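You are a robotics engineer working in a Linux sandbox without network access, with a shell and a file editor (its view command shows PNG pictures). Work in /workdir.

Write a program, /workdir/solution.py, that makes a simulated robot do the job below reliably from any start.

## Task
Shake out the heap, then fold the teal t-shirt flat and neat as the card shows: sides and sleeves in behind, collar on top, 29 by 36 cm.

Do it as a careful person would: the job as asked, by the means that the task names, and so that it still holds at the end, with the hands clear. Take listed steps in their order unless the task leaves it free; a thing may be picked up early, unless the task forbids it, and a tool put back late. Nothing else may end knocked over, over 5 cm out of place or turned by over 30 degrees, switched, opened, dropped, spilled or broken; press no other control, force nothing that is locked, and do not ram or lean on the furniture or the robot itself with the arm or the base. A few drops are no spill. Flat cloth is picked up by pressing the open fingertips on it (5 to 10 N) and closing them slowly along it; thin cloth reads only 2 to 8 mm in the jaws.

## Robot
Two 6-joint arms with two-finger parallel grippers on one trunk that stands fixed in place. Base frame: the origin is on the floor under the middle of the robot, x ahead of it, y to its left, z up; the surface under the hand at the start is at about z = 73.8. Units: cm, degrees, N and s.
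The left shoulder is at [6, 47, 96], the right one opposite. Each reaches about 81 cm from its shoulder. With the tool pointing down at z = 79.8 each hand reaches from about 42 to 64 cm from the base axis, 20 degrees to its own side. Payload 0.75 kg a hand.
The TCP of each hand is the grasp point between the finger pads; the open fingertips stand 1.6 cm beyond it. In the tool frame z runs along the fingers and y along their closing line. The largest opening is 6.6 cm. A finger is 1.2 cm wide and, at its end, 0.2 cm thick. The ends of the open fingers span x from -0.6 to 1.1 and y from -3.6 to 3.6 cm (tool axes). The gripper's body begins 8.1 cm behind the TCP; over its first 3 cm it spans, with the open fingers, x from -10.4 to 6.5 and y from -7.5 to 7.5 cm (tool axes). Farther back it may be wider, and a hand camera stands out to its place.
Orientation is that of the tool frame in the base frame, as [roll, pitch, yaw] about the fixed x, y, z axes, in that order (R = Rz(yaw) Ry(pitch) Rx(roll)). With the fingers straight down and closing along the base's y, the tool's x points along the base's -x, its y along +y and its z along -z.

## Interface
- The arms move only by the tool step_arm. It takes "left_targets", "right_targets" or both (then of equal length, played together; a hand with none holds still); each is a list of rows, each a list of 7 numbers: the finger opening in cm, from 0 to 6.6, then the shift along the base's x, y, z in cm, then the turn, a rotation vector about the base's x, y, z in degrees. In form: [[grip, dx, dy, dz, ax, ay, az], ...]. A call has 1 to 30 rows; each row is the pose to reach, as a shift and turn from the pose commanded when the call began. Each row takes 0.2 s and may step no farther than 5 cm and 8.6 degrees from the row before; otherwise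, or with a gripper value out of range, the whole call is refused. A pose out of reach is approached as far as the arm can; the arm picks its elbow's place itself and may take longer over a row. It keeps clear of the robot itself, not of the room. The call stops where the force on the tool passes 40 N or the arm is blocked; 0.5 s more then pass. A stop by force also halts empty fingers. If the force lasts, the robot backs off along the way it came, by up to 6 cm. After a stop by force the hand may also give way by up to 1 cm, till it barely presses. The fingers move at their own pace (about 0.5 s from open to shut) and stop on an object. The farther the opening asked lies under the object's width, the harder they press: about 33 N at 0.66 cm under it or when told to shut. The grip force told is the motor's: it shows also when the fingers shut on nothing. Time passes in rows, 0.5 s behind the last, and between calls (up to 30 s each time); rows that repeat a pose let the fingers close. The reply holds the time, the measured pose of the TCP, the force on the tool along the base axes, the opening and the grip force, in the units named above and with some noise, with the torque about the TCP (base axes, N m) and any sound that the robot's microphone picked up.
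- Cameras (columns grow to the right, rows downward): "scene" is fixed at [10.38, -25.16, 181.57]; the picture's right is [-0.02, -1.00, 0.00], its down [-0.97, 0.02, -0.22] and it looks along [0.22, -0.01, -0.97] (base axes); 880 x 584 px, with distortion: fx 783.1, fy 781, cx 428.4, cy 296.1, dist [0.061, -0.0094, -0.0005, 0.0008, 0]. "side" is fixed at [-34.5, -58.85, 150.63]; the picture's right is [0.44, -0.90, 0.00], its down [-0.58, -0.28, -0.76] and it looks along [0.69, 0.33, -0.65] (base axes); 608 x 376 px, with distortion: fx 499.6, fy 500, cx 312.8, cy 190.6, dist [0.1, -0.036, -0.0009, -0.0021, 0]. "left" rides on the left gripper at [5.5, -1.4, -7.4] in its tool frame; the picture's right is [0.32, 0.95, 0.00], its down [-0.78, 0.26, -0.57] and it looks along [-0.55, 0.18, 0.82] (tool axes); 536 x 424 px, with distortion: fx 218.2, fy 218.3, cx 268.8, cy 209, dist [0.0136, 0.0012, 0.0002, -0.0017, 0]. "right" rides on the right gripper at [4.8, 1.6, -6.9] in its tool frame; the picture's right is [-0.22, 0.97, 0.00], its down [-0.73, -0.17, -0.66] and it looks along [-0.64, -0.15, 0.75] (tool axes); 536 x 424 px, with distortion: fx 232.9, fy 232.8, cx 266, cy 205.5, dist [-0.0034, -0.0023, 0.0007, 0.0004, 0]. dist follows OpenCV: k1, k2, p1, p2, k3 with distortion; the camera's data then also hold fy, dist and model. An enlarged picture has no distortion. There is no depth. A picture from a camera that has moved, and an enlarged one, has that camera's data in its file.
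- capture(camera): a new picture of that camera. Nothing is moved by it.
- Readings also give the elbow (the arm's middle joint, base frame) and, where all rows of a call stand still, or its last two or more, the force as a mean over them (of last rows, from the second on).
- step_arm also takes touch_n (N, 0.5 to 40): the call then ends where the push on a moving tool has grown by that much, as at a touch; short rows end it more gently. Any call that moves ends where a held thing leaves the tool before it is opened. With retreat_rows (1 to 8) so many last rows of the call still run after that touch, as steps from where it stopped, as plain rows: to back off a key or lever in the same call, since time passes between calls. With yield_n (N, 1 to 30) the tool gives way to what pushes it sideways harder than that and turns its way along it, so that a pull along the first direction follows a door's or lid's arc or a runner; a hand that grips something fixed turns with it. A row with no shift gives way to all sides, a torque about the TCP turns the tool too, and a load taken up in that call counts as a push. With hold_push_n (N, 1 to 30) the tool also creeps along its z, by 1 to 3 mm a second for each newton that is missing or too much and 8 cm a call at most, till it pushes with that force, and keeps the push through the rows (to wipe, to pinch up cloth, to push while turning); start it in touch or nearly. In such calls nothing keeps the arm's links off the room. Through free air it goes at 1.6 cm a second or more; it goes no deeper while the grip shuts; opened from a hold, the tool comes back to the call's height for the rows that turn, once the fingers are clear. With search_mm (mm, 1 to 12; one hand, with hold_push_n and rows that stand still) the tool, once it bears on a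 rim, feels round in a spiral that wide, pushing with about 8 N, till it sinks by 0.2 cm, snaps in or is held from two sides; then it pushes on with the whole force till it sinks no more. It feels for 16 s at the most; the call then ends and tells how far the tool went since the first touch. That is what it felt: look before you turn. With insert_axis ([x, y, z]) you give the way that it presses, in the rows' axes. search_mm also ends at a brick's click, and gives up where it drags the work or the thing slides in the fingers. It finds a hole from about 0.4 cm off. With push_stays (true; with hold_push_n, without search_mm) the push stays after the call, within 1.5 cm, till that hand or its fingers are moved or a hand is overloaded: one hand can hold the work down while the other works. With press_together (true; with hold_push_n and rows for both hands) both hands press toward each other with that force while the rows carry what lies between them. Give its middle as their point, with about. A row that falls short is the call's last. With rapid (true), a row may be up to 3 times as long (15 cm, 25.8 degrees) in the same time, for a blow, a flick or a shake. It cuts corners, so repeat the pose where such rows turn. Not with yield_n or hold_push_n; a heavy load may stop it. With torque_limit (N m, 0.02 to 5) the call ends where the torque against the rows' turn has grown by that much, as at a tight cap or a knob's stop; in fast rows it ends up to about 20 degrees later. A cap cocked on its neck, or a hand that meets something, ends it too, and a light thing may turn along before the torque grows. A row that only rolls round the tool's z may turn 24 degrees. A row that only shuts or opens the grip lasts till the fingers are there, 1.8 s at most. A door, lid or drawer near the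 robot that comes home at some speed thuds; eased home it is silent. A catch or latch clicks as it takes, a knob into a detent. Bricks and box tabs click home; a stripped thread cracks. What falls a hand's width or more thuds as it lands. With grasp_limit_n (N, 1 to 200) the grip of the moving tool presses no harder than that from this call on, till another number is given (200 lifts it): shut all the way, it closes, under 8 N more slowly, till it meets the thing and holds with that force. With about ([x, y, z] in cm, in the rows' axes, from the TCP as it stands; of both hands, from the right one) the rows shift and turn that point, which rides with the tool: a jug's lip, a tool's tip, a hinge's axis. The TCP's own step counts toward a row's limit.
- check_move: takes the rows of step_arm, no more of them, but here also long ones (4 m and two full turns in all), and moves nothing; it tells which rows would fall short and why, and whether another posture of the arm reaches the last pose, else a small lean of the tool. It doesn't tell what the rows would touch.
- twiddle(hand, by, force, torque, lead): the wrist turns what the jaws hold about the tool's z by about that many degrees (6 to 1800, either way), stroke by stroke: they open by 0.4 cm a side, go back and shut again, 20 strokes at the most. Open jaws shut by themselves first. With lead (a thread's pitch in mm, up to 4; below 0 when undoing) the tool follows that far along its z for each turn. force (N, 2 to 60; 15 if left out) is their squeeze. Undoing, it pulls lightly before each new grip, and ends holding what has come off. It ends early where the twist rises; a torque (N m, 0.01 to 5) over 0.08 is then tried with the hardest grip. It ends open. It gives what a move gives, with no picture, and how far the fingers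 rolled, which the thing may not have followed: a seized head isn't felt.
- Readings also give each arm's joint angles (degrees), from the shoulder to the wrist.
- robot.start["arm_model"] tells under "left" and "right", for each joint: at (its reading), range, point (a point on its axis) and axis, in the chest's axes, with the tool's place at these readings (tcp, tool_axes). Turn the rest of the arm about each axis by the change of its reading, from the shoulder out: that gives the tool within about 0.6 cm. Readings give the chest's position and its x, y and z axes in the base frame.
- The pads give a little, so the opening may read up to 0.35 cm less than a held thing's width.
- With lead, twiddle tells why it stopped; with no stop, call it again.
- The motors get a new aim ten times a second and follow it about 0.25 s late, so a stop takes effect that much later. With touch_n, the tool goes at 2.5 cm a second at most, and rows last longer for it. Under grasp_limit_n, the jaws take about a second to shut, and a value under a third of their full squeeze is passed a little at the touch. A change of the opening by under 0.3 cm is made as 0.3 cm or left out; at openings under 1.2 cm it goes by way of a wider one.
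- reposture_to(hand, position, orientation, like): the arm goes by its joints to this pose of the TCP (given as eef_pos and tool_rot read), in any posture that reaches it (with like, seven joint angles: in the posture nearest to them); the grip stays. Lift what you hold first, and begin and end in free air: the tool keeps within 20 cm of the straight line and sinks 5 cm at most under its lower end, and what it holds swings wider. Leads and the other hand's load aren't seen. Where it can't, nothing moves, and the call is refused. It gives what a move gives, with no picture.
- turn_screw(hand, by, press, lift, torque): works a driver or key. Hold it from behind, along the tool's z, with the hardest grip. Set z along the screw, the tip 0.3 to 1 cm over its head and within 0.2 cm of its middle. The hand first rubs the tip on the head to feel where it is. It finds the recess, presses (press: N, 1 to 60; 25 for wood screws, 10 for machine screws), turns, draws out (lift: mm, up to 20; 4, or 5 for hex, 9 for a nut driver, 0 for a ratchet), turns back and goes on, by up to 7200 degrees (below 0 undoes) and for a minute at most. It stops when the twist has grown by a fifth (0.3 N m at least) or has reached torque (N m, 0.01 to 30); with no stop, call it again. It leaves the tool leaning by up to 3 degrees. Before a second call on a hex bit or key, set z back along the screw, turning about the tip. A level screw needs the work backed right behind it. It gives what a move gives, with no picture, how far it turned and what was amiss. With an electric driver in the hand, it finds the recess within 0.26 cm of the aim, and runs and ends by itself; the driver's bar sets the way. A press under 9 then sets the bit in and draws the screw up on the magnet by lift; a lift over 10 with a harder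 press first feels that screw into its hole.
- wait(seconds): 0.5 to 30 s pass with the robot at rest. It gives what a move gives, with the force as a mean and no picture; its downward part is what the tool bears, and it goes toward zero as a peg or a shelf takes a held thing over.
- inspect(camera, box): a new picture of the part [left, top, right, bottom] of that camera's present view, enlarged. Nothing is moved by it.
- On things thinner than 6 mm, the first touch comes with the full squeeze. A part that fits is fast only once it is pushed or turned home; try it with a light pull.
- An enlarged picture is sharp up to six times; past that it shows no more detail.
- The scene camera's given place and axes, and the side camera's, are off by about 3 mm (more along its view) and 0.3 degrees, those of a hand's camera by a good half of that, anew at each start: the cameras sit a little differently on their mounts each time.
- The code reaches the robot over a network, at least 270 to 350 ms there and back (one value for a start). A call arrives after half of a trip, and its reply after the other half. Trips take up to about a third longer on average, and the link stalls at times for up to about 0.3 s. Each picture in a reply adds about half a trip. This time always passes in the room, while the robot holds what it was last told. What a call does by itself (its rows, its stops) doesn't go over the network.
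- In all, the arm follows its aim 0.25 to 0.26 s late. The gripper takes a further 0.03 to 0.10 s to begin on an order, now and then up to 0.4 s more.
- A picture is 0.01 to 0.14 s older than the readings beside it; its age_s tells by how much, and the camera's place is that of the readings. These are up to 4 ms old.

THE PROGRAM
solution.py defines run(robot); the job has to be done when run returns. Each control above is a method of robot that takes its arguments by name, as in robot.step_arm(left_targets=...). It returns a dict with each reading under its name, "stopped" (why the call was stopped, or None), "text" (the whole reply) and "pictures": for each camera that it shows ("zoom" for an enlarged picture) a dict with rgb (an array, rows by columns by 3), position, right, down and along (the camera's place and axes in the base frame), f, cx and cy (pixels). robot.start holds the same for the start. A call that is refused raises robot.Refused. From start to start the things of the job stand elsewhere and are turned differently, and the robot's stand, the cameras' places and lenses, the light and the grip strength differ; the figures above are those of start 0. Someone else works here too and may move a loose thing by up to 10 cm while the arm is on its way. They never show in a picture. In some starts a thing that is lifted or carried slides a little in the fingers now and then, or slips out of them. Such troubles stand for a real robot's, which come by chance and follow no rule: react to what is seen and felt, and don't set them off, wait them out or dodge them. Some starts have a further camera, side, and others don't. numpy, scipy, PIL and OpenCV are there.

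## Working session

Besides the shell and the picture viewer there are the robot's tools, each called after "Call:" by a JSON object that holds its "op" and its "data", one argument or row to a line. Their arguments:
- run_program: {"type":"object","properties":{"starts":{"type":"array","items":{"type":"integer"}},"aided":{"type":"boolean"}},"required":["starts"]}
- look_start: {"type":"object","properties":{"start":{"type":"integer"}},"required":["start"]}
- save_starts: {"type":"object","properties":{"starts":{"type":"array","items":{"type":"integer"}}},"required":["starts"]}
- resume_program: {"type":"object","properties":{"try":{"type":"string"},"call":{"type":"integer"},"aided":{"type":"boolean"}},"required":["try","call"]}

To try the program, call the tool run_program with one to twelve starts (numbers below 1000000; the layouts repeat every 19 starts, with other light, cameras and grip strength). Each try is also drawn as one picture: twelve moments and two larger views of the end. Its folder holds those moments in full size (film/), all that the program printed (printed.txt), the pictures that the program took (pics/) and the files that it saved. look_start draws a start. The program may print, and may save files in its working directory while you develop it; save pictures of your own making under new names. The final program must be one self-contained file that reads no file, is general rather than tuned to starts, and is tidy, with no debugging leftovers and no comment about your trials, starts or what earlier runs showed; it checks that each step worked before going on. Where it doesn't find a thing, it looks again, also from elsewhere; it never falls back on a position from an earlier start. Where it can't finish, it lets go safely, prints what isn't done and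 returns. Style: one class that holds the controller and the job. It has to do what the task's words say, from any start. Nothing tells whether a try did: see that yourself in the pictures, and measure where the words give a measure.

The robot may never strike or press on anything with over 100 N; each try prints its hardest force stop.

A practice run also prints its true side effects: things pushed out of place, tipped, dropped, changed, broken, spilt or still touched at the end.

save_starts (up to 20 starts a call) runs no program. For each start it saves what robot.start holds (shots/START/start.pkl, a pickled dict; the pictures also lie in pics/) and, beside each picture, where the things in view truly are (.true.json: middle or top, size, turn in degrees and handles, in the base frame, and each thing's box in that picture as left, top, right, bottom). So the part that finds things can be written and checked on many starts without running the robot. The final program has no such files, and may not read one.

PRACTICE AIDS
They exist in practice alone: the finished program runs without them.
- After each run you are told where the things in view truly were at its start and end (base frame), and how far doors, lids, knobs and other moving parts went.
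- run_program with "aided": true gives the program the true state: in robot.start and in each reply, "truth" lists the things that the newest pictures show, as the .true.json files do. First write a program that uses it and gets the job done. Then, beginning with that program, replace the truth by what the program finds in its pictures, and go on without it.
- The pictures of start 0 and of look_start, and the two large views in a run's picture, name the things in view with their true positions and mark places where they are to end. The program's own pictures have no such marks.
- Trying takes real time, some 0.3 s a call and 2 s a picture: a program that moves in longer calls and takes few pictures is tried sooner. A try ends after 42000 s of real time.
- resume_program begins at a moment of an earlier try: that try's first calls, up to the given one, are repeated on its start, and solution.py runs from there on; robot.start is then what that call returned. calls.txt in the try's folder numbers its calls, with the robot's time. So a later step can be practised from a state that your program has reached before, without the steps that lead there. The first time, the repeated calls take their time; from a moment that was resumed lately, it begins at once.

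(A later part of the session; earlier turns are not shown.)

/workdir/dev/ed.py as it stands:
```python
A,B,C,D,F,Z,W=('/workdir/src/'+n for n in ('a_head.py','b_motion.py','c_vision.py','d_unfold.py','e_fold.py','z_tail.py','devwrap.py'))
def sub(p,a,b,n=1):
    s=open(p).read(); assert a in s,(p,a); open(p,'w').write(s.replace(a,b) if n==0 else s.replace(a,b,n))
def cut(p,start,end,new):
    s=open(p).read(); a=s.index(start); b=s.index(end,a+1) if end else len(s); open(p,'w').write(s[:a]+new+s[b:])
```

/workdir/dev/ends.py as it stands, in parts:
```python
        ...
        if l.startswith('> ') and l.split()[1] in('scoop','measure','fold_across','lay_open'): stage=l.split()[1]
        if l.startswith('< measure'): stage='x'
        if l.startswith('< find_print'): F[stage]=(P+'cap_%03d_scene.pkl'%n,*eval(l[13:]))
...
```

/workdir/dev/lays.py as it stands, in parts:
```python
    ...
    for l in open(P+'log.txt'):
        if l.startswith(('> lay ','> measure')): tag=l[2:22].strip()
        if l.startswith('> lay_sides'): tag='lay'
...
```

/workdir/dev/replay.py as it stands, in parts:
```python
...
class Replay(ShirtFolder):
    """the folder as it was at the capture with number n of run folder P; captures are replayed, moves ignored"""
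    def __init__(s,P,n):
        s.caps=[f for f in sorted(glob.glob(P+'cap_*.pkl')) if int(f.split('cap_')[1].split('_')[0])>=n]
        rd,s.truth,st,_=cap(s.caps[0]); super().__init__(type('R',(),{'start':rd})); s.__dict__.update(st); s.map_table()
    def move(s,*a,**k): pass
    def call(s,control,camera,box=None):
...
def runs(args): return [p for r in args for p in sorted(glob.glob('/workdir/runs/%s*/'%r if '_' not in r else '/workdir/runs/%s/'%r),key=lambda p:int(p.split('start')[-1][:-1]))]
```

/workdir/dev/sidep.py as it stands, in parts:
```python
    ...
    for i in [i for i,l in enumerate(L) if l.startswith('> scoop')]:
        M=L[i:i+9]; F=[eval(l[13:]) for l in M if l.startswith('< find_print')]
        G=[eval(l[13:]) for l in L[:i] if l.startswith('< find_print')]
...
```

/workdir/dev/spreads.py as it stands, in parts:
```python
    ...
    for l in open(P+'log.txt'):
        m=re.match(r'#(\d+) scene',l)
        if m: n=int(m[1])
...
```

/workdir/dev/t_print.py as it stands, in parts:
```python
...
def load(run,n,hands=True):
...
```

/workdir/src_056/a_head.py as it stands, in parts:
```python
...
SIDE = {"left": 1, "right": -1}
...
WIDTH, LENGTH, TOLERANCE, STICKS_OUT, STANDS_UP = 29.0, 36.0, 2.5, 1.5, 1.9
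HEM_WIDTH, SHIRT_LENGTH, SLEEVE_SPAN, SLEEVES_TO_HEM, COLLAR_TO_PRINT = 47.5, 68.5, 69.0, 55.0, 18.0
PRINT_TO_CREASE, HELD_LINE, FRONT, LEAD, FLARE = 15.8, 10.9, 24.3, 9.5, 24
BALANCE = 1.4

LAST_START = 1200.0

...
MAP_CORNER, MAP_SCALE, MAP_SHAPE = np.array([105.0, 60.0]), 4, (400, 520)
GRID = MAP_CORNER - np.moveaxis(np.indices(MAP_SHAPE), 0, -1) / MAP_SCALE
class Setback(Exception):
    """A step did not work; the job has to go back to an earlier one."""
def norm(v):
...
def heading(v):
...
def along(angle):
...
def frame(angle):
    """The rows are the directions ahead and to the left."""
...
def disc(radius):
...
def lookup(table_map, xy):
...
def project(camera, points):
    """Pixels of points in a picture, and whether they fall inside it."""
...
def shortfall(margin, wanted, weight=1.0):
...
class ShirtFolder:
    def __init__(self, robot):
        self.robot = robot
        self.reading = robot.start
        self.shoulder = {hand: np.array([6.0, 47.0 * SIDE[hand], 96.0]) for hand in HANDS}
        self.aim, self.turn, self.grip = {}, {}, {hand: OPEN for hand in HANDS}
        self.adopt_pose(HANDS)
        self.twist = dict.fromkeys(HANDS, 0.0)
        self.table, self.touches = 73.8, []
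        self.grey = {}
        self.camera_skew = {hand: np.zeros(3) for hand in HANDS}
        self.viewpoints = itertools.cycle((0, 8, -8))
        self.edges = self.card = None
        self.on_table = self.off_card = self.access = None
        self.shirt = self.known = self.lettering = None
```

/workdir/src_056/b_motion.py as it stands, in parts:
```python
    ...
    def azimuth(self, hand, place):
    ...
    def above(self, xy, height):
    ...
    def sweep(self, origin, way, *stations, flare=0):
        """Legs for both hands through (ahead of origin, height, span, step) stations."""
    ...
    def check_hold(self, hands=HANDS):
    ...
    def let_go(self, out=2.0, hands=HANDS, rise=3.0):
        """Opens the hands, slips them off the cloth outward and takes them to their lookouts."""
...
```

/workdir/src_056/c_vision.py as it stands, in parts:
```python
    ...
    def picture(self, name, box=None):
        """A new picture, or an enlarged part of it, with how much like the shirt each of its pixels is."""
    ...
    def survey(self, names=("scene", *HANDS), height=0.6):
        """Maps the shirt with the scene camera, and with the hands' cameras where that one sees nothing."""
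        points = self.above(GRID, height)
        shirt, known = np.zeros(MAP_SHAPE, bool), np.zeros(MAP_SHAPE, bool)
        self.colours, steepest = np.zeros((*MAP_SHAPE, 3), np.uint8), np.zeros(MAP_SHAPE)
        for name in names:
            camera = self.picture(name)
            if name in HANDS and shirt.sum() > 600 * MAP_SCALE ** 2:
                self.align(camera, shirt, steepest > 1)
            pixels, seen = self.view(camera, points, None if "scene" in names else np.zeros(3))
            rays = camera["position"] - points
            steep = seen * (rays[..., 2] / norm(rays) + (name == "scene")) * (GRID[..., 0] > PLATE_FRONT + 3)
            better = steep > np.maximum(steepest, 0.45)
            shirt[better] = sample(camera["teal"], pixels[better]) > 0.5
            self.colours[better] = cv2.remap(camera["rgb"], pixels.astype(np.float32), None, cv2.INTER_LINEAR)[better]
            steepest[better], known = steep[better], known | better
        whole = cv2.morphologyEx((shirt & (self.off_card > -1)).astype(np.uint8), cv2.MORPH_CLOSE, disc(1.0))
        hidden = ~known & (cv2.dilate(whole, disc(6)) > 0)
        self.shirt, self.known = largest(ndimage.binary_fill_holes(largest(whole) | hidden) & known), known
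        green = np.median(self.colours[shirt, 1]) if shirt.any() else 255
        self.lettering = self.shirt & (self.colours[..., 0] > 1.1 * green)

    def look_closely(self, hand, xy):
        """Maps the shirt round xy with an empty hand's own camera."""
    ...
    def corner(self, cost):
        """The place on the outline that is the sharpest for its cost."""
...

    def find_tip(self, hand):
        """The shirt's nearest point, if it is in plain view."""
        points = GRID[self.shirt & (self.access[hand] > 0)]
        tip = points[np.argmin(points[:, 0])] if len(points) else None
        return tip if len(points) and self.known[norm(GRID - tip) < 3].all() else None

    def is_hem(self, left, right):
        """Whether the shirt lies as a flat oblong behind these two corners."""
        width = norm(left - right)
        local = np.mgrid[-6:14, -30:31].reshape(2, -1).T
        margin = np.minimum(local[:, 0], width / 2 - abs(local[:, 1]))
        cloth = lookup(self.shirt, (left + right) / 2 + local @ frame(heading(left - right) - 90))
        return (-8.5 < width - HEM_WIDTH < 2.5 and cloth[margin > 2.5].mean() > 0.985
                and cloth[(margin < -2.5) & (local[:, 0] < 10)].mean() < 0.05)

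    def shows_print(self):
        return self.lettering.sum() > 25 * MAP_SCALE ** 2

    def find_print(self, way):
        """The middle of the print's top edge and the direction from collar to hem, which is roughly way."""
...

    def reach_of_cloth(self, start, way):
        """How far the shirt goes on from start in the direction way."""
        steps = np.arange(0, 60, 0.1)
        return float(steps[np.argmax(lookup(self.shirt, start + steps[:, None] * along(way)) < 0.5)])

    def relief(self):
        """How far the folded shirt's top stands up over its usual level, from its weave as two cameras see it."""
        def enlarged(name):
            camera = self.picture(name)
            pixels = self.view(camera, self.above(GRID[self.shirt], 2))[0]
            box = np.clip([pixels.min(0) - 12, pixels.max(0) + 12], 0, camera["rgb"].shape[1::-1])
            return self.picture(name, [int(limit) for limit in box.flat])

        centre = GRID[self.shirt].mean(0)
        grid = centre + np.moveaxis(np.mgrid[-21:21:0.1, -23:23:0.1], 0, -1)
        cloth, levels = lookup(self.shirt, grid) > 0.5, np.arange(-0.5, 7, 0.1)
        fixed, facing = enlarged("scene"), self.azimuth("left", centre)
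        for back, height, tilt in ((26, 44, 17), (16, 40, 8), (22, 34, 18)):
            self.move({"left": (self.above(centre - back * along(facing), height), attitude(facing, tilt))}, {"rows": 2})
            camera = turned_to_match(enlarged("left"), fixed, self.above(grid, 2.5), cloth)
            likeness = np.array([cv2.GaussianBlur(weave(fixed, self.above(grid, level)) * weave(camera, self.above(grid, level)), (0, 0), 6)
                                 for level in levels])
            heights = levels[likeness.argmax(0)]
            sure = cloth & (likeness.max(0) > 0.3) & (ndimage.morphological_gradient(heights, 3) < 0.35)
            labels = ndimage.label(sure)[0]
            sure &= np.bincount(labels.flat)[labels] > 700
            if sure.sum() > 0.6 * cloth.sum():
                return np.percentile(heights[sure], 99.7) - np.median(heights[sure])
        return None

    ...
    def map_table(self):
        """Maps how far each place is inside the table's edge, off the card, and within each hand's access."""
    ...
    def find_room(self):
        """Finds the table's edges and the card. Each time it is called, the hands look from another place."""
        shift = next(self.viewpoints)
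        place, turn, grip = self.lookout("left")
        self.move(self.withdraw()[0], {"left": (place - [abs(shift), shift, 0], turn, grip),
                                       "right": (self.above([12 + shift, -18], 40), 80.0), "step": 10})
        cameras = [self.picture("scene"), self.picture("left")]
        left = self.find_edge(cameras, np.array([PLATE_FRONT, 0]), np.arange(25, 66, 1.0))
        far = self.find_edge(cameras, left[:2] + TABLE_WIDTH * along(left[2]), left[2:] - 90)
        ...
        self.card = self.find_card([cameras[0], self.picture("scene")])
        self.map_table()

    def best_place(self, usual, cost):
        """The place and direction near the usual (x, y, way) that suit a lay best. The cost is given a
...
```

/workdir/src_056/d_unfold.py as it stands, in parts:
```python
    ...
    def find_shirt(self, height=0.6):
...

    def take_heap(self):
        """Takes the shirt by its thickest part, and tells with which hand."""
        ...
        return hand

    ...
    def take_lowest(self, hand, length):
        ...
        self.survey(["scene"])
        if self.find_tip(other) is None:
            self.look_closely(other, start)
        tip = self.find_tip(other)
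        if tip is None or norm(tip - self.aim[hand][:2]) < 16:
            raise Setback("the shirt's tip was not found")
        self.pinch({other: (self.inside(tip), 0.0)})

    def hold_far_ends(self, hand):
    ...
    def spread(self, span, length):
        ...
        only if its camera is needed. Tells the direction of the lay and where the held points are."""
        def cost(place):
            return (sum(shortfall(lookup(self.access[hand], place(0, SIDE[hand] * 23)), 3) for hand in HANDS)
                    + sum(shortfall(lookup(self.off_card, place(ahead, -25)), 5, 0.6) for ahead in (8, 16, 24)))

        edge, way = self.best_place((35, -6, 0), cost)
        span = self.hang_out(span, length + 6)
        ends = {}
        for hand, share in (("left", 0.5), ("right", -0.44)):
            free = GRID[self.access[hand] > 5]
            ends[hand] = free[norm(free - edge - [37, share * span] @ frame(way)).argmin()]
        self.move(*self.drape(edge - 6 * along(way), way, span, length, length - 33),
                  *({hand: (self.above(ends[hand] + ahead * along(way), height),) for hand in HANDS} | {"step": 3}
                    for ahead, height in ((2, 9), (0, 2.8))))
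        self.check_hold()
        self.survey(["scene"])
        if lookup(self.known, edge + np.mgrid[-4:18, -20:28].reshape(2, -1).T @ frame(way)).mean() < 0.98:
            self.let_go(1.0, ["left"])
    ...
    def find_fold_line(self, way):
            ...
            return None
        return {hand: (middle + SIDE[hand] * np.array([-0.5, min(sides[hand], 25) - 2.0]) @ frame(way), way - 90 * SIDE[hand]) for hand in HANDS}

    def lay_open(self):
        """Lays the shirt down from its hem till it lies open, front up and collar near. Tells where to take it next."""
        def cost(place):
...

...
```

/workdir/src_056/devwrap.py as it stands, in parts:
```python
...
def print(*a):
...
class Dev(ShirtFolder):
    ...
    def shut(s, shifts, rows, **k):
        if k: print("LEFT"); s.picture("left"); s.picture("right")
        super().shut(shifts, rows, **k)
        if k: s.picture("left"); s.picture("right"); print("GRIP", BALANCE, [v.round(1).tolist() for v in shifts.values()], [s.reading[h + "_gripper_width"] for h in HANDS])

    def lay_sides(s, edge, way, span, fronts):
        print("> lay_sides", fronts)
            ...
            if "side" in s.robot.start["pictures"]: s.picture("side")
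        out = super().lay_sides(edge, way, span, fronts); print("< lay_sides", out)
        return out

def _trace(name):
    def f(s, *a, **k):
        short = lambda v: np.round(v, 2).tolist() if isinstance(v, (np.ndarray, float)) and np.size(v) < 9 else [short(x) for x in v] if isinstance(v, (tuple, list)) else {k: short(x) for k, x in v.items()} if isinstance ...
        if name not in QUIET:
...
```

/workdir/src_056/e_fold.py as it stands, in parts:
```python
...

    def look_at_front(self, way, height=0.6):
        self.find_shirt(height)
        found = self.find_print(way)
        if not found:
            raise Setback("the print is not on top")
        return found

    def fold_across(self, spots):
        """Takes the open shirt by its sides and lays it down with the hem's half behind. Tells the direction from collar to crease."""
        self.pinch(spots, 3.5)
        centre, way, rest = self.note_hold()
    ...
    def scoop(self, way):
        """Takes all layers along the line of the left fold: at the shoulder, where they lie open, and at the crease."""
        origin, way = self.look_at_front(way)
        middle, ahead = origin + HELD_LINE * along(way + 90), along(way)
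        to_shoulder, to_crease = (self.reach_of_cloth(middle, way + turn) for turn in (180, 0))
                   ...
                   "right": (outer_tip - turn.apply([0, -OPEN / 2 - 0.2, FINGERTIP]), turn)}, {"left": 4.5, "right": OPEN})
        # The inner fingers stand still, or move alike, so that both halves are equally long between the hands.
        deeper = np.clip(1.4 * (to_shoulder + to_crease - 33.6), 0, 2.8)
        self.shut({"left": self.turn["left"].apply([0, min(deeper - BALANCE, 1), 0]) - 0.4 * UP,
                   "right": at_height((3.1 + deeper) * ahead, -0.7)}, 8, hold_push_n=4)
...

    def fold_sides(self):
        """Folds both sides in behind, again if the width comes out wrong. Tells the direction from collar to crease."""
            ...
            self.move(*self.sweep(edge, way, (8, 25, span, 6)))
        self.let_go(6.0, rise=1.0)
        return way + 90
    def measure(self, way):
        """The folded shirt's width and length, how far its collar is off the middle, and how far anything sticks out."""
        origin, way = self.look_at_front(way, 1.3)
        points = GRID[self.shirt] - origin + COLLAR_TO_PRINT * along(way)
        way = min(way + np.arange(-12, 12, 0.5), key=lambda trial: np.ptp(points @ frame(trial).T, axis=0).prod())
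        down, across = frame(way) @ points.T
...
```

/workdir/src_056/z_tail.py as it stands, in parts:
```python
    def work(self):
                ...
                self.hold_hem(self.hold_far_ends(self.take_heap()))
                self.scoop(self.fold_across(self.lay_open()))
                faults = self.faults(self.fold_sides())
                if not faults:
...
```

View /workdir/view/a.png

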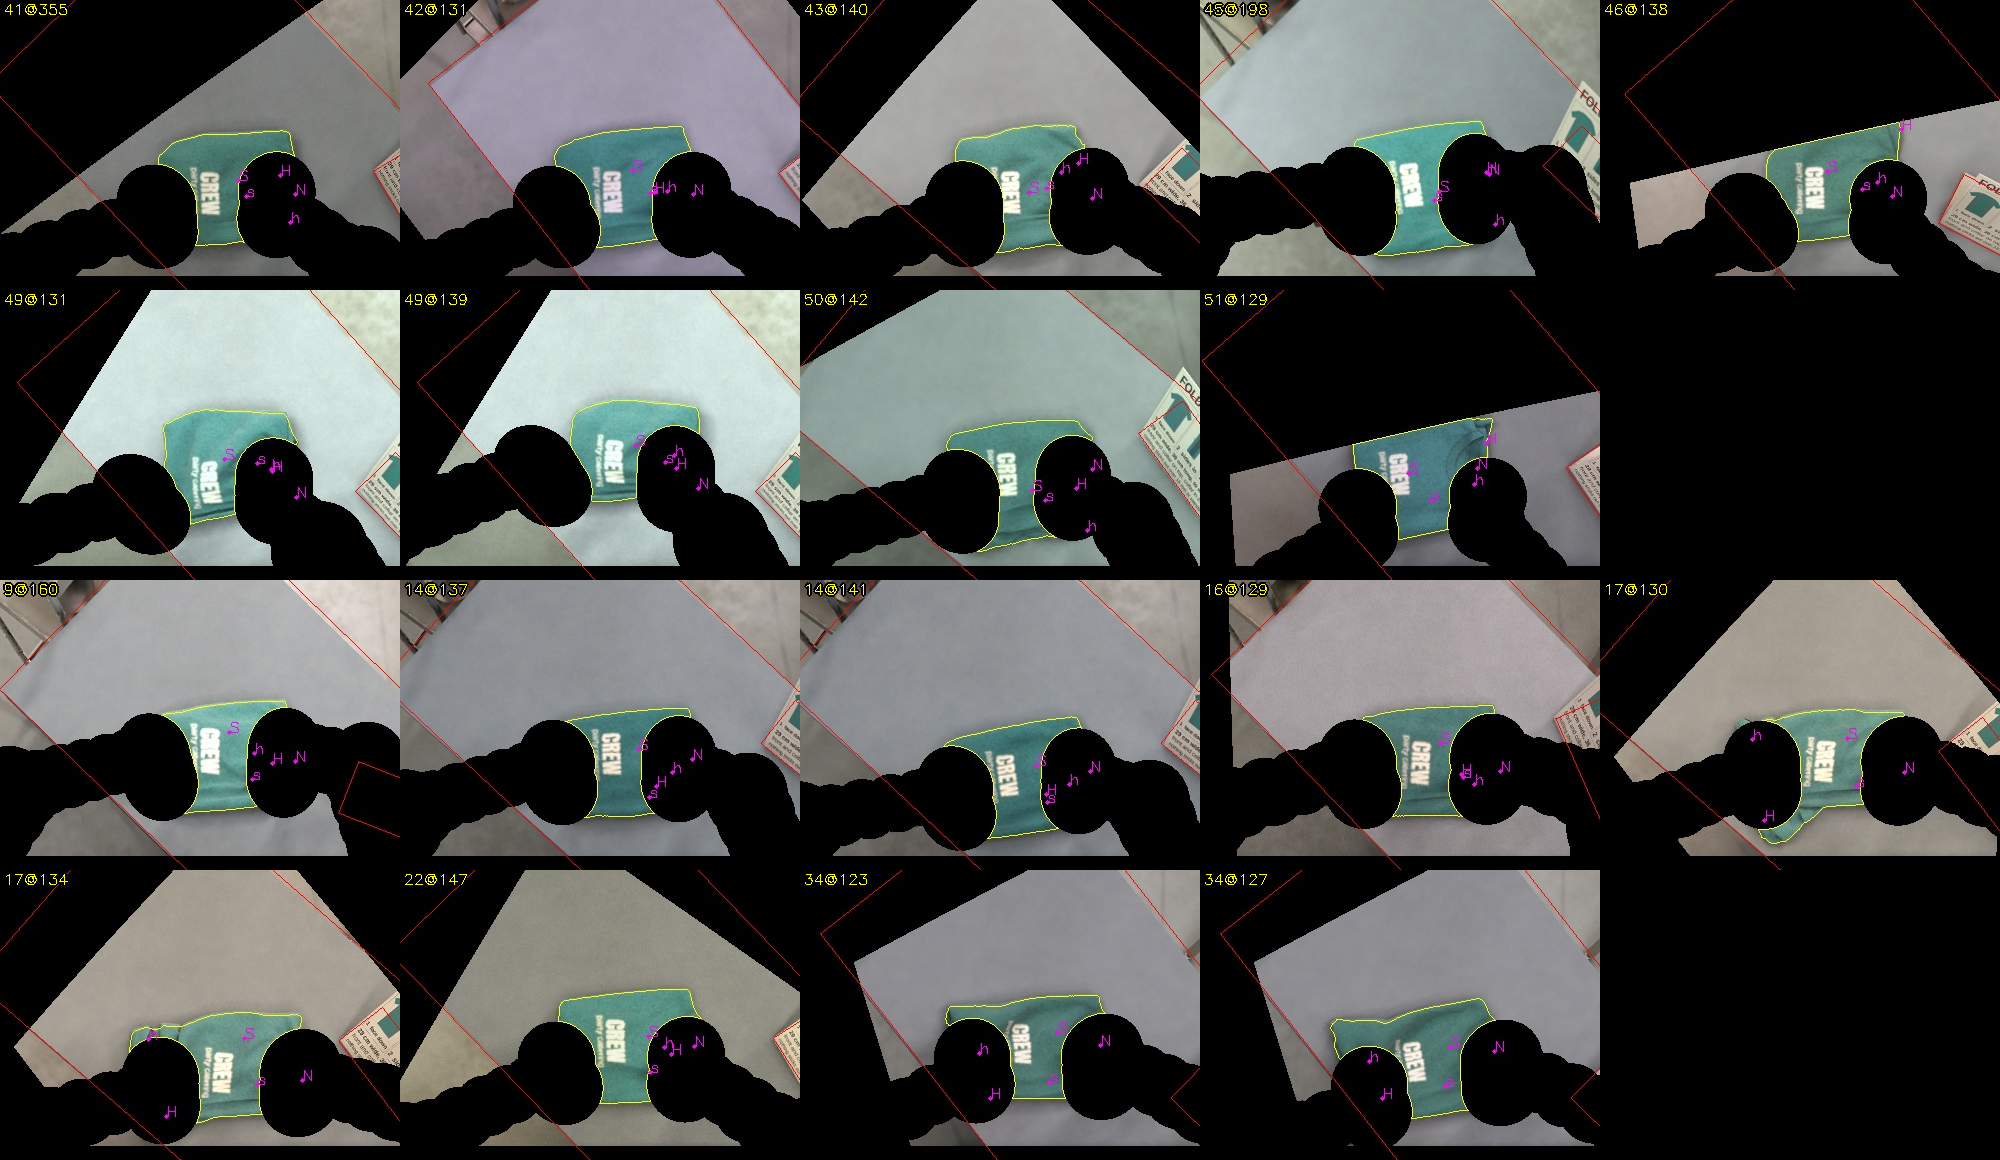

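```bash
cd /workdir; cat > dev/e19.py <<'E'
from ed import *
# lettering per camera
sub(C,'''        shirt, known = np.zeros(MAP_SHAPE, bool), np.zeros(MAP_SHAPE, bool)
''','''        shirt, known, pale = np.zeros((3, *MAP_SHAPE), bool)
''')
sub(C,'''            steepest[better], known = steep[better], known | better
''','''            green = self.colours[shirt & better, 1]
            pale[better] = self.colours[better, 0] > (1.1 * np.median(green) if len(green) else 255)
            steepest[better], known = steep[better], known | better
''')
sub(C,'''        green = np.median(self.colours[shirt, 1]) if shirt.any() else 255
        self.lettering = self.shirt & (self.colours[..., 0] > 1.1 * green)
''','''        self.lettering = self.shirt & pale
''')
sub(C,'''    def reach_of_cloth(''','''    def find_collar(self, origin, way):
        """The centre of the two dark arcs of the collar's band, which lie above the print."""
        light = np.log(self.colours[..., 1] + np.float32(4))
        lines = np.minimum(cv2.morphologyEx(cv2.GaussianBlur(light, (0, 0), 0.7), cv2.MORPH_BLACKHAT, disc(0.75)), 0.2)
        centres = origin + np.mgrid[-22:-16:0.25, -4:4.1:0.25].reshape(2, -1).T @ frame(way)
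        arcs = np.concatenate([radius * along(way + np.arange(-70, 71, 2)) for radius in COLLAR_RADII])
        return centres[lookup(cv2.GaussianBlur(lines, (0, 0), 1.5), centres[:, None] + arcs).mean(1).argmax()]

    def reach_of_cloth(''')
sub(A,'BALANCE = 1.4\n','BALANCE = 1.2\nCOLLAR_RADII = 6.7, 8.6\n')
E
cd dev; python3 e19.py; cd ..; python3 build.py core; cat > dev/t_collar.py <<'E'
from replay import *
ims=[]
for P in runs(sys.argv[1:]):
    stage=None
    for l in open(P+'log.txt'):
        m=re.match(r'#(\d+) scene',l)
        if m: n=int(m[1])
        if l.startswith('> ') and l.split()[1] in('scoop','measure','fold_across','lay_open','fold_sides','take_heap'): stage=l.split()[1]
        if l.startswith('< find_print') and stage in('scoop','measure','lay_open'):
            s=Replay(P,n); s.survey(height=1.3 if stage=='measure' else .6); o,w=s.find_print(8. if stage=='lay_open' else eval(l[13:])[1]); c=s.find_collar(o,w)
            g=o+np.moveaxis(np.mgrid[-25:8:.16,-15:15:.16],0,-1)@frame(w); v=cv2.remap(s.colours[...,::-1].copy(),((MAP_CORNER-g)*4)[...,::-1].astype(np.float32),None,cv2.INTER_CUBIC)
            q=frame(w)@(c-o)
            for a in range(-90,91,30): p=q+7.65*along(a); cv2.circle(v,(int((p[1]+15)/.16),int((p[0]+25)/.16)),1,(0,0,255),-1)
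            cv2.putText(v,'%s@%d %.1f'%(P.split('start')[-1][:-1],n,q[1]),(3,14),0,.45,(0,255,255),1); ims.append(v)
while len(ims)%10: ims.append(ims[0]*0)
cv2.imwrite('/workdir/view/a.png',np.vstack([np.hstack(ims[i:i+10]) for i in range(0,len(ims),10)]))
E
cd dev; time python3 t_collar.py 044 056
```

```text
real	0m24.342s
user	0m24.025s
sys	0m0.491s
```

View /workdir/view/a.png

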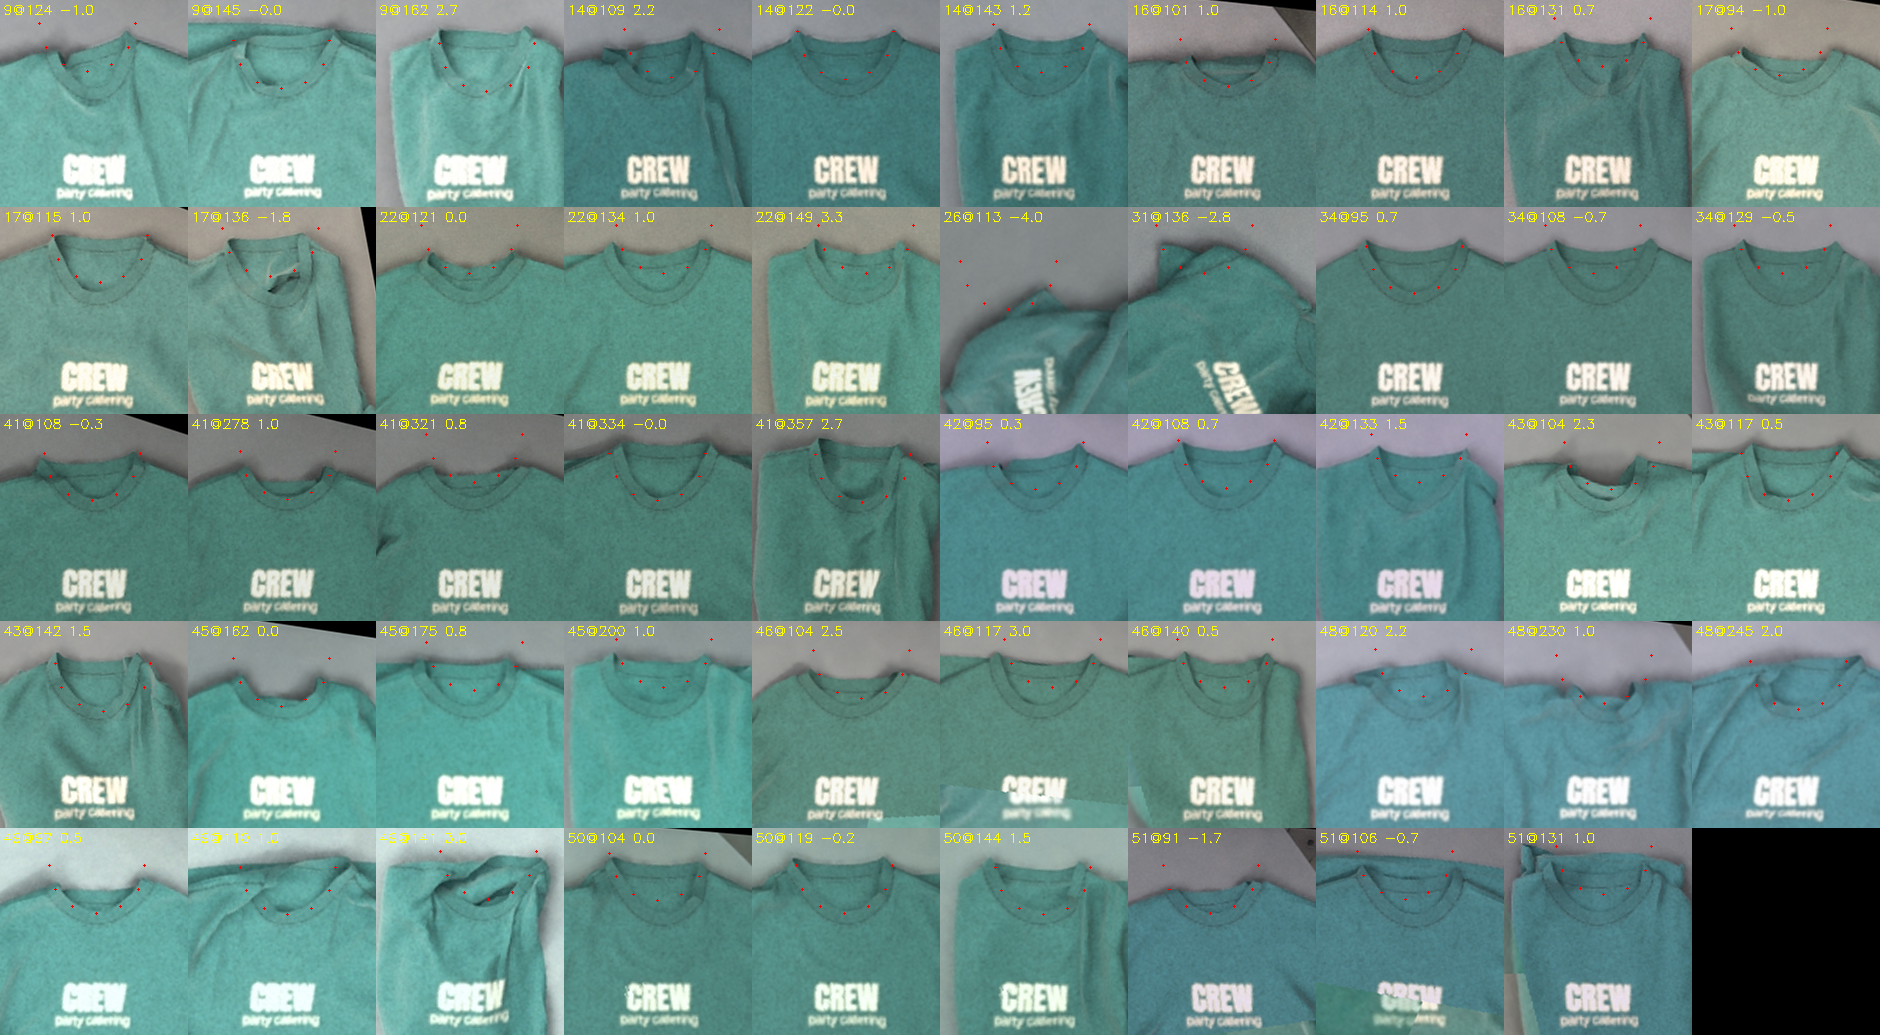

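```bash
cd /workdir; cat > dev/e20.py <<'E'
from ed import *
cut(C,'    def find_collar(','    def reach_of_cloth(','''    def find_collar(self, origin, way):
        """The middle of the collar, from the two dark arcs that border its band above the print."""
        light = cv2.GaussianBlur(np.log(self.colours[..., 1] + np.float32(4)), (0, 0), 0.8)
        trials = np.mgrid[-10.8:-8.7:0.2, -8:8.1:1, -12:13:4, 0.78:1.01:0.07].reshape(4, -1, 1, 1)
        arcs = (np.array([[-2.6], [-1.8], [-0.9], [0], [0.8]]) + COLLAR_DEPTH) * np.exp(1j * np.radians(np.arange(-66, 67, 3)))
        arcs = (arcs.real - COLLAR_DEPTH + 1j * trials[3] * arcs.imag) * np.exp(1j * np.radians(trials[2]))
        arcs = (arcs + trials[0]) * np.exp(1j * np.radians(way + trials[1]))
        places = origin + np.stack([arcs.real, arcs.imag], -1)
        best = np.clip(np.diff(lookup(light, places), 2, axis=1)[:, ::2], -0.1, 0.1).mean((1, 2)).argmax()
        self.dbg = places[best, 2, ::7]
        return places[best, 1, [0, -1]].mean(0)

''')
sub(A,'COLLAR_RADII = 6.7, 8.6','COLLAR_DEPTH = 9.0')
E
cd dev; python3 e20.py; cd ..; python3 build.py core; cd dev; sed -i 's/for a in range(-90,91,30): p=q+7.65\*along(a); cv2/for p in [*((s.dbg-o)@frame(w).T),q]: cv2/' t_collar.py; time python3 t_collar.py 044 056
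```

```text
real	0m25.818s
user	0m25.659s
sys	0m0.502s
```

View /workdir/view/a.png

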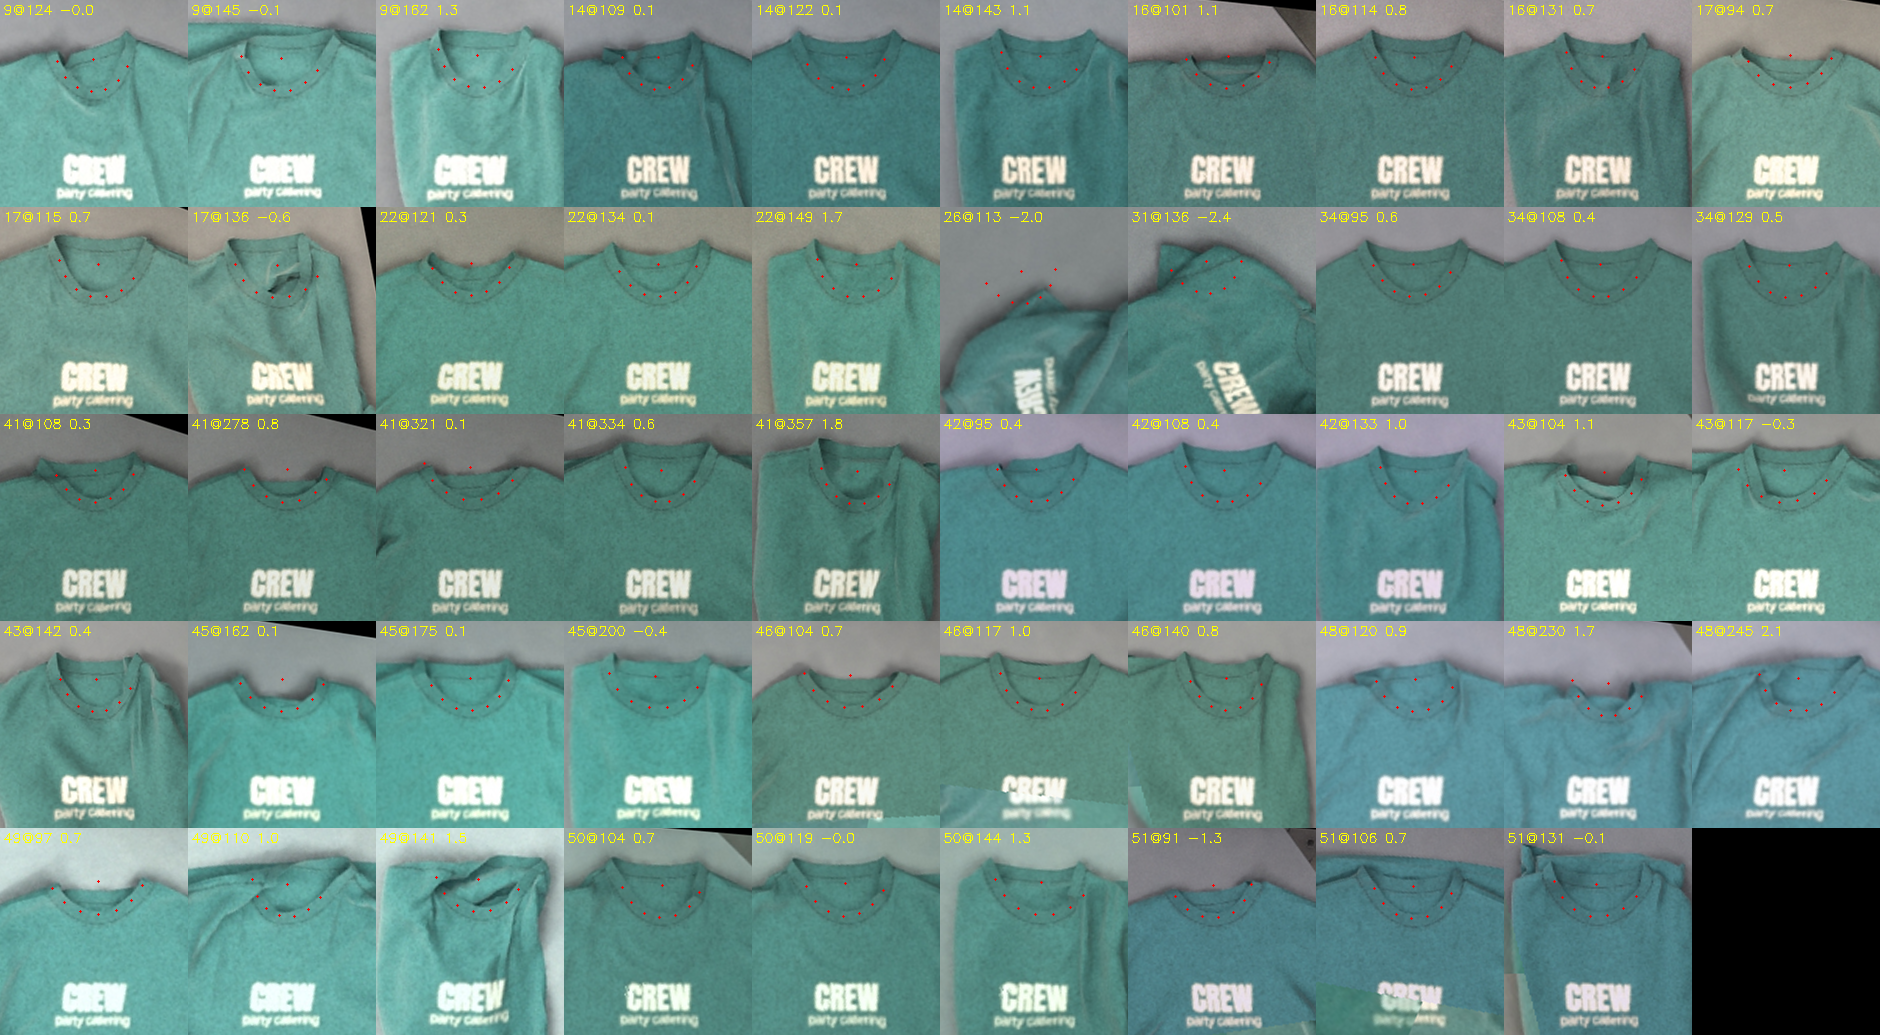

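```bash
cd /workdir; cat > dev/e21.py <<'E'
from ed import *
sub(C,'''        self.dbg = places[best, 2, ::7]
''','')
cut(C,'    def find_tip(','    def is_hem(','''    def find_tip(self, hand):
        """The shirt's nearest point that is seen."""
        points = GRID[self.shirt & (self.access[hand] > 0)]
        return points[np.argmin(points[:, 0])] if len(points) else None

''')
sub(D,'''        if self.find_tip(other) is None:
            self.look_closely(other, start)
        tip = self.find_tip(other)
''','''        tip = self.find_tip(other)
        if tip is None or not self.known[norm(GRID - tip) < 3].all():
            self.look_closely(other, start + [3, 3 * SIDE[other]])
            tip = self.find_tip(other)
''')
cut(C,'    def is_hem(','    def shows_print(','''    def is_hem(self, left, right):
        """Whether the shirt lies as a flat oblong behind these two corners. Its edge may sag between them."""
        width = norm(left - right)
        local = np.mgrid[-9:14, -30:31].reshape(2, -1).T
        ahead, within = local[:, 0], width / 2 - abs(local[:, 1])
        cloth = lookup(self.shirt, (left + right) / 2 + local @ frame(heading(left - right) - 90))
        return (-8.5 < width - HEM_WIDTH < 2.5 and cloth[np.minimum(ahead, within) > 2.5].mean() > 0.985
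                and cloth[(np.minimum(ahead + 0.15 * within, within) < -2.5) & (ahead < 10)].mean() < 0.04)

''')
cut(F,'    def look_at_front(','    def fold_across(','''    def look_at_front(self, way, height=0.6):
        """The middles of the collar and of the print's top edge, and the direction from one to the other."""
        self.find_shirt(height)
        found = self.find_print(way)
        if not found:
            raise Setback("the print is not on top")
        collar = self.find_collar(*found)
        return collar, found[0], heading(found[0] - collar)

''')
sub(F,'''        origin, way = self.look_at_front(way)
''','''        _, origin, way = self.look_at_front(way)
''')
sub(F,'min(deeper - BALANCE, 1)','0.35 * deeper - BALANCE')
sub(F,'''        # The inner fingers stand still, or move alike, so that both halves are equally long between the hands.
''','''        # The right hand ploughs in till it has the hem; the left one's shift evens out the two halves between them.
''')
cut(F,'    def lay_sides(','    def fold_sides(','''    def lay_sides(self, edge, way, span, plan):
        """Trails the far side onto the table, then turns the front back over it; the held side slips in under it.
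        The plan says how much cloth is to lie on top ahead of the left hand, ahead of the right one, and behind them."""
        def leg(station, step, flare):
            return {hand: self.sweep(edge, way, (*station(front), step), flare=flare)[0][hand]
                    for hand, front in zip(HANDS, plan)} | {"step": step}

        self.move(*self.sweep(edge, way, *[(-9, height, span, 7) for height in (55, 51, 57)], flare=FLARE), {"rows": 2},
                  *self.sweep(edge, way, (-9, 51, span, 4), (3, 45.5, span, 4), (16, 37, span, 4), flare=FLARE),
                  leg(lambda front: (50 - front, front + 3, span), 3, FLARE))
        self.move(leg(lambda front: (58.5 - 1.5 * front - 2 * plan[2], 14, span), 3.5, FLARE / 2),
                  leg(lambda front: (49.4 - 2 * front, 3, span - 1), 2.5, 0))
        self.check_hold()

    def excess_at_sides(self):
        """By how much the held shirt's edges lie too far from the print, in the order of a plan, as far as they are seen."""
        self.survey(["scene"], 1.5)
        way, steps = heading(self.aim["left"] - self.aim["right"]), np.arange(7, 22, 0.1)
        found = self.find_print(way)
        if not found:
            return np.zeros(3)
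        bare = np.array([lookup(self.known & ~self.shirt, found[0] + down * along(way) + steps[:, None] * along(way + turn)) > 0.5
                         for down, turn in ((8, -90), (-10, -90), (0, 90))])
        return (steps[bare.argmax(1)] - HALF_WIDTH) * bare.any(1)

''')
cut(F,'        def cost(place):\n            return (sum(shortfall(lookup(self.access[hand], place(ahead, SIDE[hand] * 14))','        self.let_go(6.0','''        def cost(place):
            return (sum(shortfall(lookup(self.access[hand], place(ahead, SIDE[hand] * 14)), margin)
                        for hand in HANDS for ahead, margin in ((0, 5), (25, 0)))
                    + shortfall(lookup(self.off_card, place(10, -22)), 6)
                    - sum(2 * lookup(self.in_view, place(ahead, 15)) for ahead in range(18, 27)))

        edge, way = self.best_place((35, -9, -4), cost)
        plan = SIDES_PLAN
        for allowed in (0.9, 1.2, 1.6, np.inf):
            self.lay_sides(edge, way, span, plan)
            excess = self.excess_at_sides()
            if max(abs(excess)) < allowed:
                break
            plan = np.clip(plan - 0.85 * excess, SIDES_PLAN - 4, SIDES_PLAN + 3.5)
            self.move(*self.sweep(edge, way, (8, 25, span, 6)))
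''')
sub(F,'''        origin, way = self.look_at_front(way, 1.3)
        points = GRID[self.shirt] - origin + COLLAR_TO_PRINT * along(way)
''','''        collar, _, way = self.look_at_front(way, 1.3)
        points = GRID[self.shirt] - collar
''')
sub(A,', COLLAR_TO_PRINT = 47.5, 68.5, 69.0, 55.0, 18.0',', COLLAR_DEPTH = 47.5, 68.5, 69.0, 55.0, 9.0')
sub(A,'''PRINT_TO_CREASE, HELD_LINE, FRONT, LEAD, FLARE = 15.8, 10.9, 24.3, 9.5, 24
BALANCE = 1.2
COLLAR_DEPTH = 9.0
''','''PRINT_TO_CREASE, HELD_LINE, HALF_WIDTH, BALANCE, LEAD, FLARE = 15.7, 10.2, 14.0, 1.2, 9.5, 24
SIDES_PLAN = np.array([26.2, 23.9, 4.5])
''')
sub(A,'self.on_table = self.off_card = self.access = None','self.on_table = self.off_card = self.in_view = self.access = None')
sub(C,'''        self.map_table()

    def best_place''','''        self.in_view = project(cameras[0], self.above(GRID, 2))[1]
        self.map_table()

    def best_place''')
sub(C,'''        cloth, levels = lookup(self.shirt, grid) > 0.5, np.arange(-0.5, 7, 0.1)
        fixed, facing = enlarged("scene"), self.azimuth("left", centre)
''','''        fixed, facing, levels = enlarged("scene"), self.azimuth("left", centre), np.arange(-0.5, 7, 0.1)
        cloth = ndimage.binary_erosion((lookup(self.shirt, grid) > 0.5) & project(fixed, self.above(grid, 6))[1], iterations=6)
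''')
sub(D,'min(sides[hand], 25) - 2.0','min(sides[hand], 25) - 1.8')
sub(W,'''        s.map_table()
''','''        s.map_table(); s.in_view = np.ones(MAP_SHAPE)
''')
cut(W,'    def lay_sides(','\n\ndef _trace','''    def lay_sides(s, edge, way, span, plan):
        print("> lay_sides", plan.round(1))
        if plan is SIDES_PLAN:
            s.move(*s.sweep(edge, way, (-9, 55, span, 7), flare=FLARE), {"rows": 2})
            s.picture("left"); t = s.truth; L, R = (np.array(s.reading[h + "_eef_pos"]) for h in HANDS)
            loc = lambda p: [*np.round(frame(way) @ (np.array(p) - R)[:2], 1).tolist(), round(p[2] - R[2], 1)]
            if t: print("  X hang %.1f" % span, "L", *loc(L), "| hems", *loc(t["own_corners"][0]), ",", *loc(t["own_corners"][1]), "| sleeve", *loc(t["own_corners"][3]))
            s.picture("right")
        super().lay_sides(edge, way, span, plan)
''')
sub(W,'print("LEFT")','print("  LEFT")'); sub(W,'print("GRIP"','print("  GRIP"')
E
cd dev; python3 e21.py; cd ..; python3 build.py core; cat > dev/t_ex.py <<'E'
from replay import *
for P in runs(sys.argv[1:]):
    for l in open(P+'log.txt'):
        m=re.match(r'#(\d+) scene [^!]*$',l)
        if m: n=int(m[1])
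        if l.startswith(('< lay_sides','< excess')): s=Replay(P,n); print(P.split('/')[-2],n,s.excess_at_sides().round(1))
        if l.startswith('> measure'): w=float(l.split()[2])
        if l.startswith('< measure'):
            s=Replay(P,n); print('      measure',np.round(s.measure(w),1),end=' ')
            try: print(np.round(s.relief(),2))
            except Exception as e: print(repr(e))
E
cd dev; python3 t_ex.py 044 056; cp spreads.pkl spreads_old.pkl; python3 spreads.py 044 056; python3 - <<'E'
from replay import *
s=Replay('/workdir/runs/056_start41/',10)
for d in pickle.load(open('spreads.pkl','rb')):
    s.shirt,s.known,way,ends=d['shirt'],d['known'],d['way'],d['ends']
    low=min(np.array(e)@along(way) for e in ends.values())-9
    l,r=(s.corner(lambda p:.025*p@along(way+a)+shortfall(-p@along(way),-low,.02)) for a in(-40,40))
    H=np.array(d['truth']['own_corners'])[:2,:2]; e=min(max(norm(H-[l,r])),max(norm(H-[r,l])))
    if e<9 or s.is_hem(l,r): print(d['name'],round(e,1),round(norm(l-r),1),s.is_hem(l,r))
E
```

```text
044_start9 160 [-4.  -1.7  1.2]
      measure [27.7 35.6 -0.2  0.3] 2.6
044_start14 137 [-4.6 -2.9  1.9]
044_start14 141 [-2.5 -1.3  1.2]
      measure [28.9 37.7  0.6  0.8] 1.6
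044_start16 129 [-0.6  0.1 -0.8]
      measure [28.7 37.5 -2.2  1.2] 1.9
044_start17 130 [-1.5 -1.6 -2.8]
044_start17 134 [-0.3  0.1 -3. ]
      measure [29.1 44.7 -3.5  1.6] 3.1
044_start22 147 [-2.7 -1.3  1.7]
      measure [29.5 36.2  0.6  0.6] 2.6
044_start34 123 [-4.4 -2.3 -0. ]
044_start34 127 [-2.8 -1.2  0.2]
      measure [28.6 41.   0.4  0.7] 4.3
056_start41 355 [ 0.1  0.5 -0.9]
      measure [29.2 36.  -0.9  0.6] 1.9
056_start42 131 [ 0.4  1.5 -0.6]
      measure [29.9 36.2 -1.6  0.6] 3.0
056_start43 140 [0.6 1.9 0.4]
      measure [32.5 34.9 -1.7  0.6] 2.0
056_start45 198 [-0.7  0.4  2.9]
      measure [32.3 34.4  2.6  0.3] 3.3
056_start46 138 [-0.  -0.  -1.1]
      measure [29.5 35.8 -3.3  0.7] 2.1
056_start49 131 [ 3.1  2.8 -4.9]
056_start49 139 [-0.2  1.2 -4.1]
      measure [27.3 35.  -2.6  0.7] 2.4
056_start50 142 [-1.5 -1.5  2.9]
      measure [31.7 36.5  0.7  1. ] 1.4
056_start51 129 [-0. -0.  2.]
      measure [32.1 35.   2.7  0.7] 2.4
035_0@53 1.3 44.8 True
035_2@140 2.7 43.7 True
035_4@70 1.8 46.7 True
035_6@73 0.4 46.2 True
035_8@69 1.8 45.3 True
035_11@83 0.8 45.5 True
035_13@73 1.2 45.5 True
035_35@55 0.8 47.0 True
035_37@73 1.0 46.7 True
044_9@75 1.5 39.9 True
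044_14@66 0.6 45.3 True
044_16@51 0.9 47.1 True
044_17@77 1.0 45.7 True
044_22@72 1.3 45.7 True
044_24@96 0.9 42.3 True
044_34@55 1.4 45.6 TrueTraceback (most recent call last):
  File "/workdir/dev/spreads.py", line 10, in <module>
    s=Replay(P,n); s.survey(); out.append(dict(name=P.split('/')[-2][:4]+P.split('start')[-1][:-1]+'@%d'%(n+2),way=way,ends=ends,span=span,shirt=s.shirt,known=s.known,access={h:a.astype(np.float32) for h,a in s.access.items()},truth=s.truth))
                   ~~~~~~~~^^
  File "/workdir/dev/core.py", line 543, in survey
    camera = self.picture(name)
  File "/workdir/dev/core.py", line 481, in picture
    reply = self.call("inspect", camera=name, box=box) if box else self.call("capture", camera=name)
                                                                   ~~~~~~~~~^^^^^^^^^^^^^^^^^^^^^^^^
  File "/workdir/dev/replay.py", line 13, in call
    i=[f.endswith(key+'.pkl') for f in s.caps].index(True); s.reading,s.truth,_,cam=cap(s.caps[i]); s.caps=s.caps[i+1:]
ValueError: True is not in list
```

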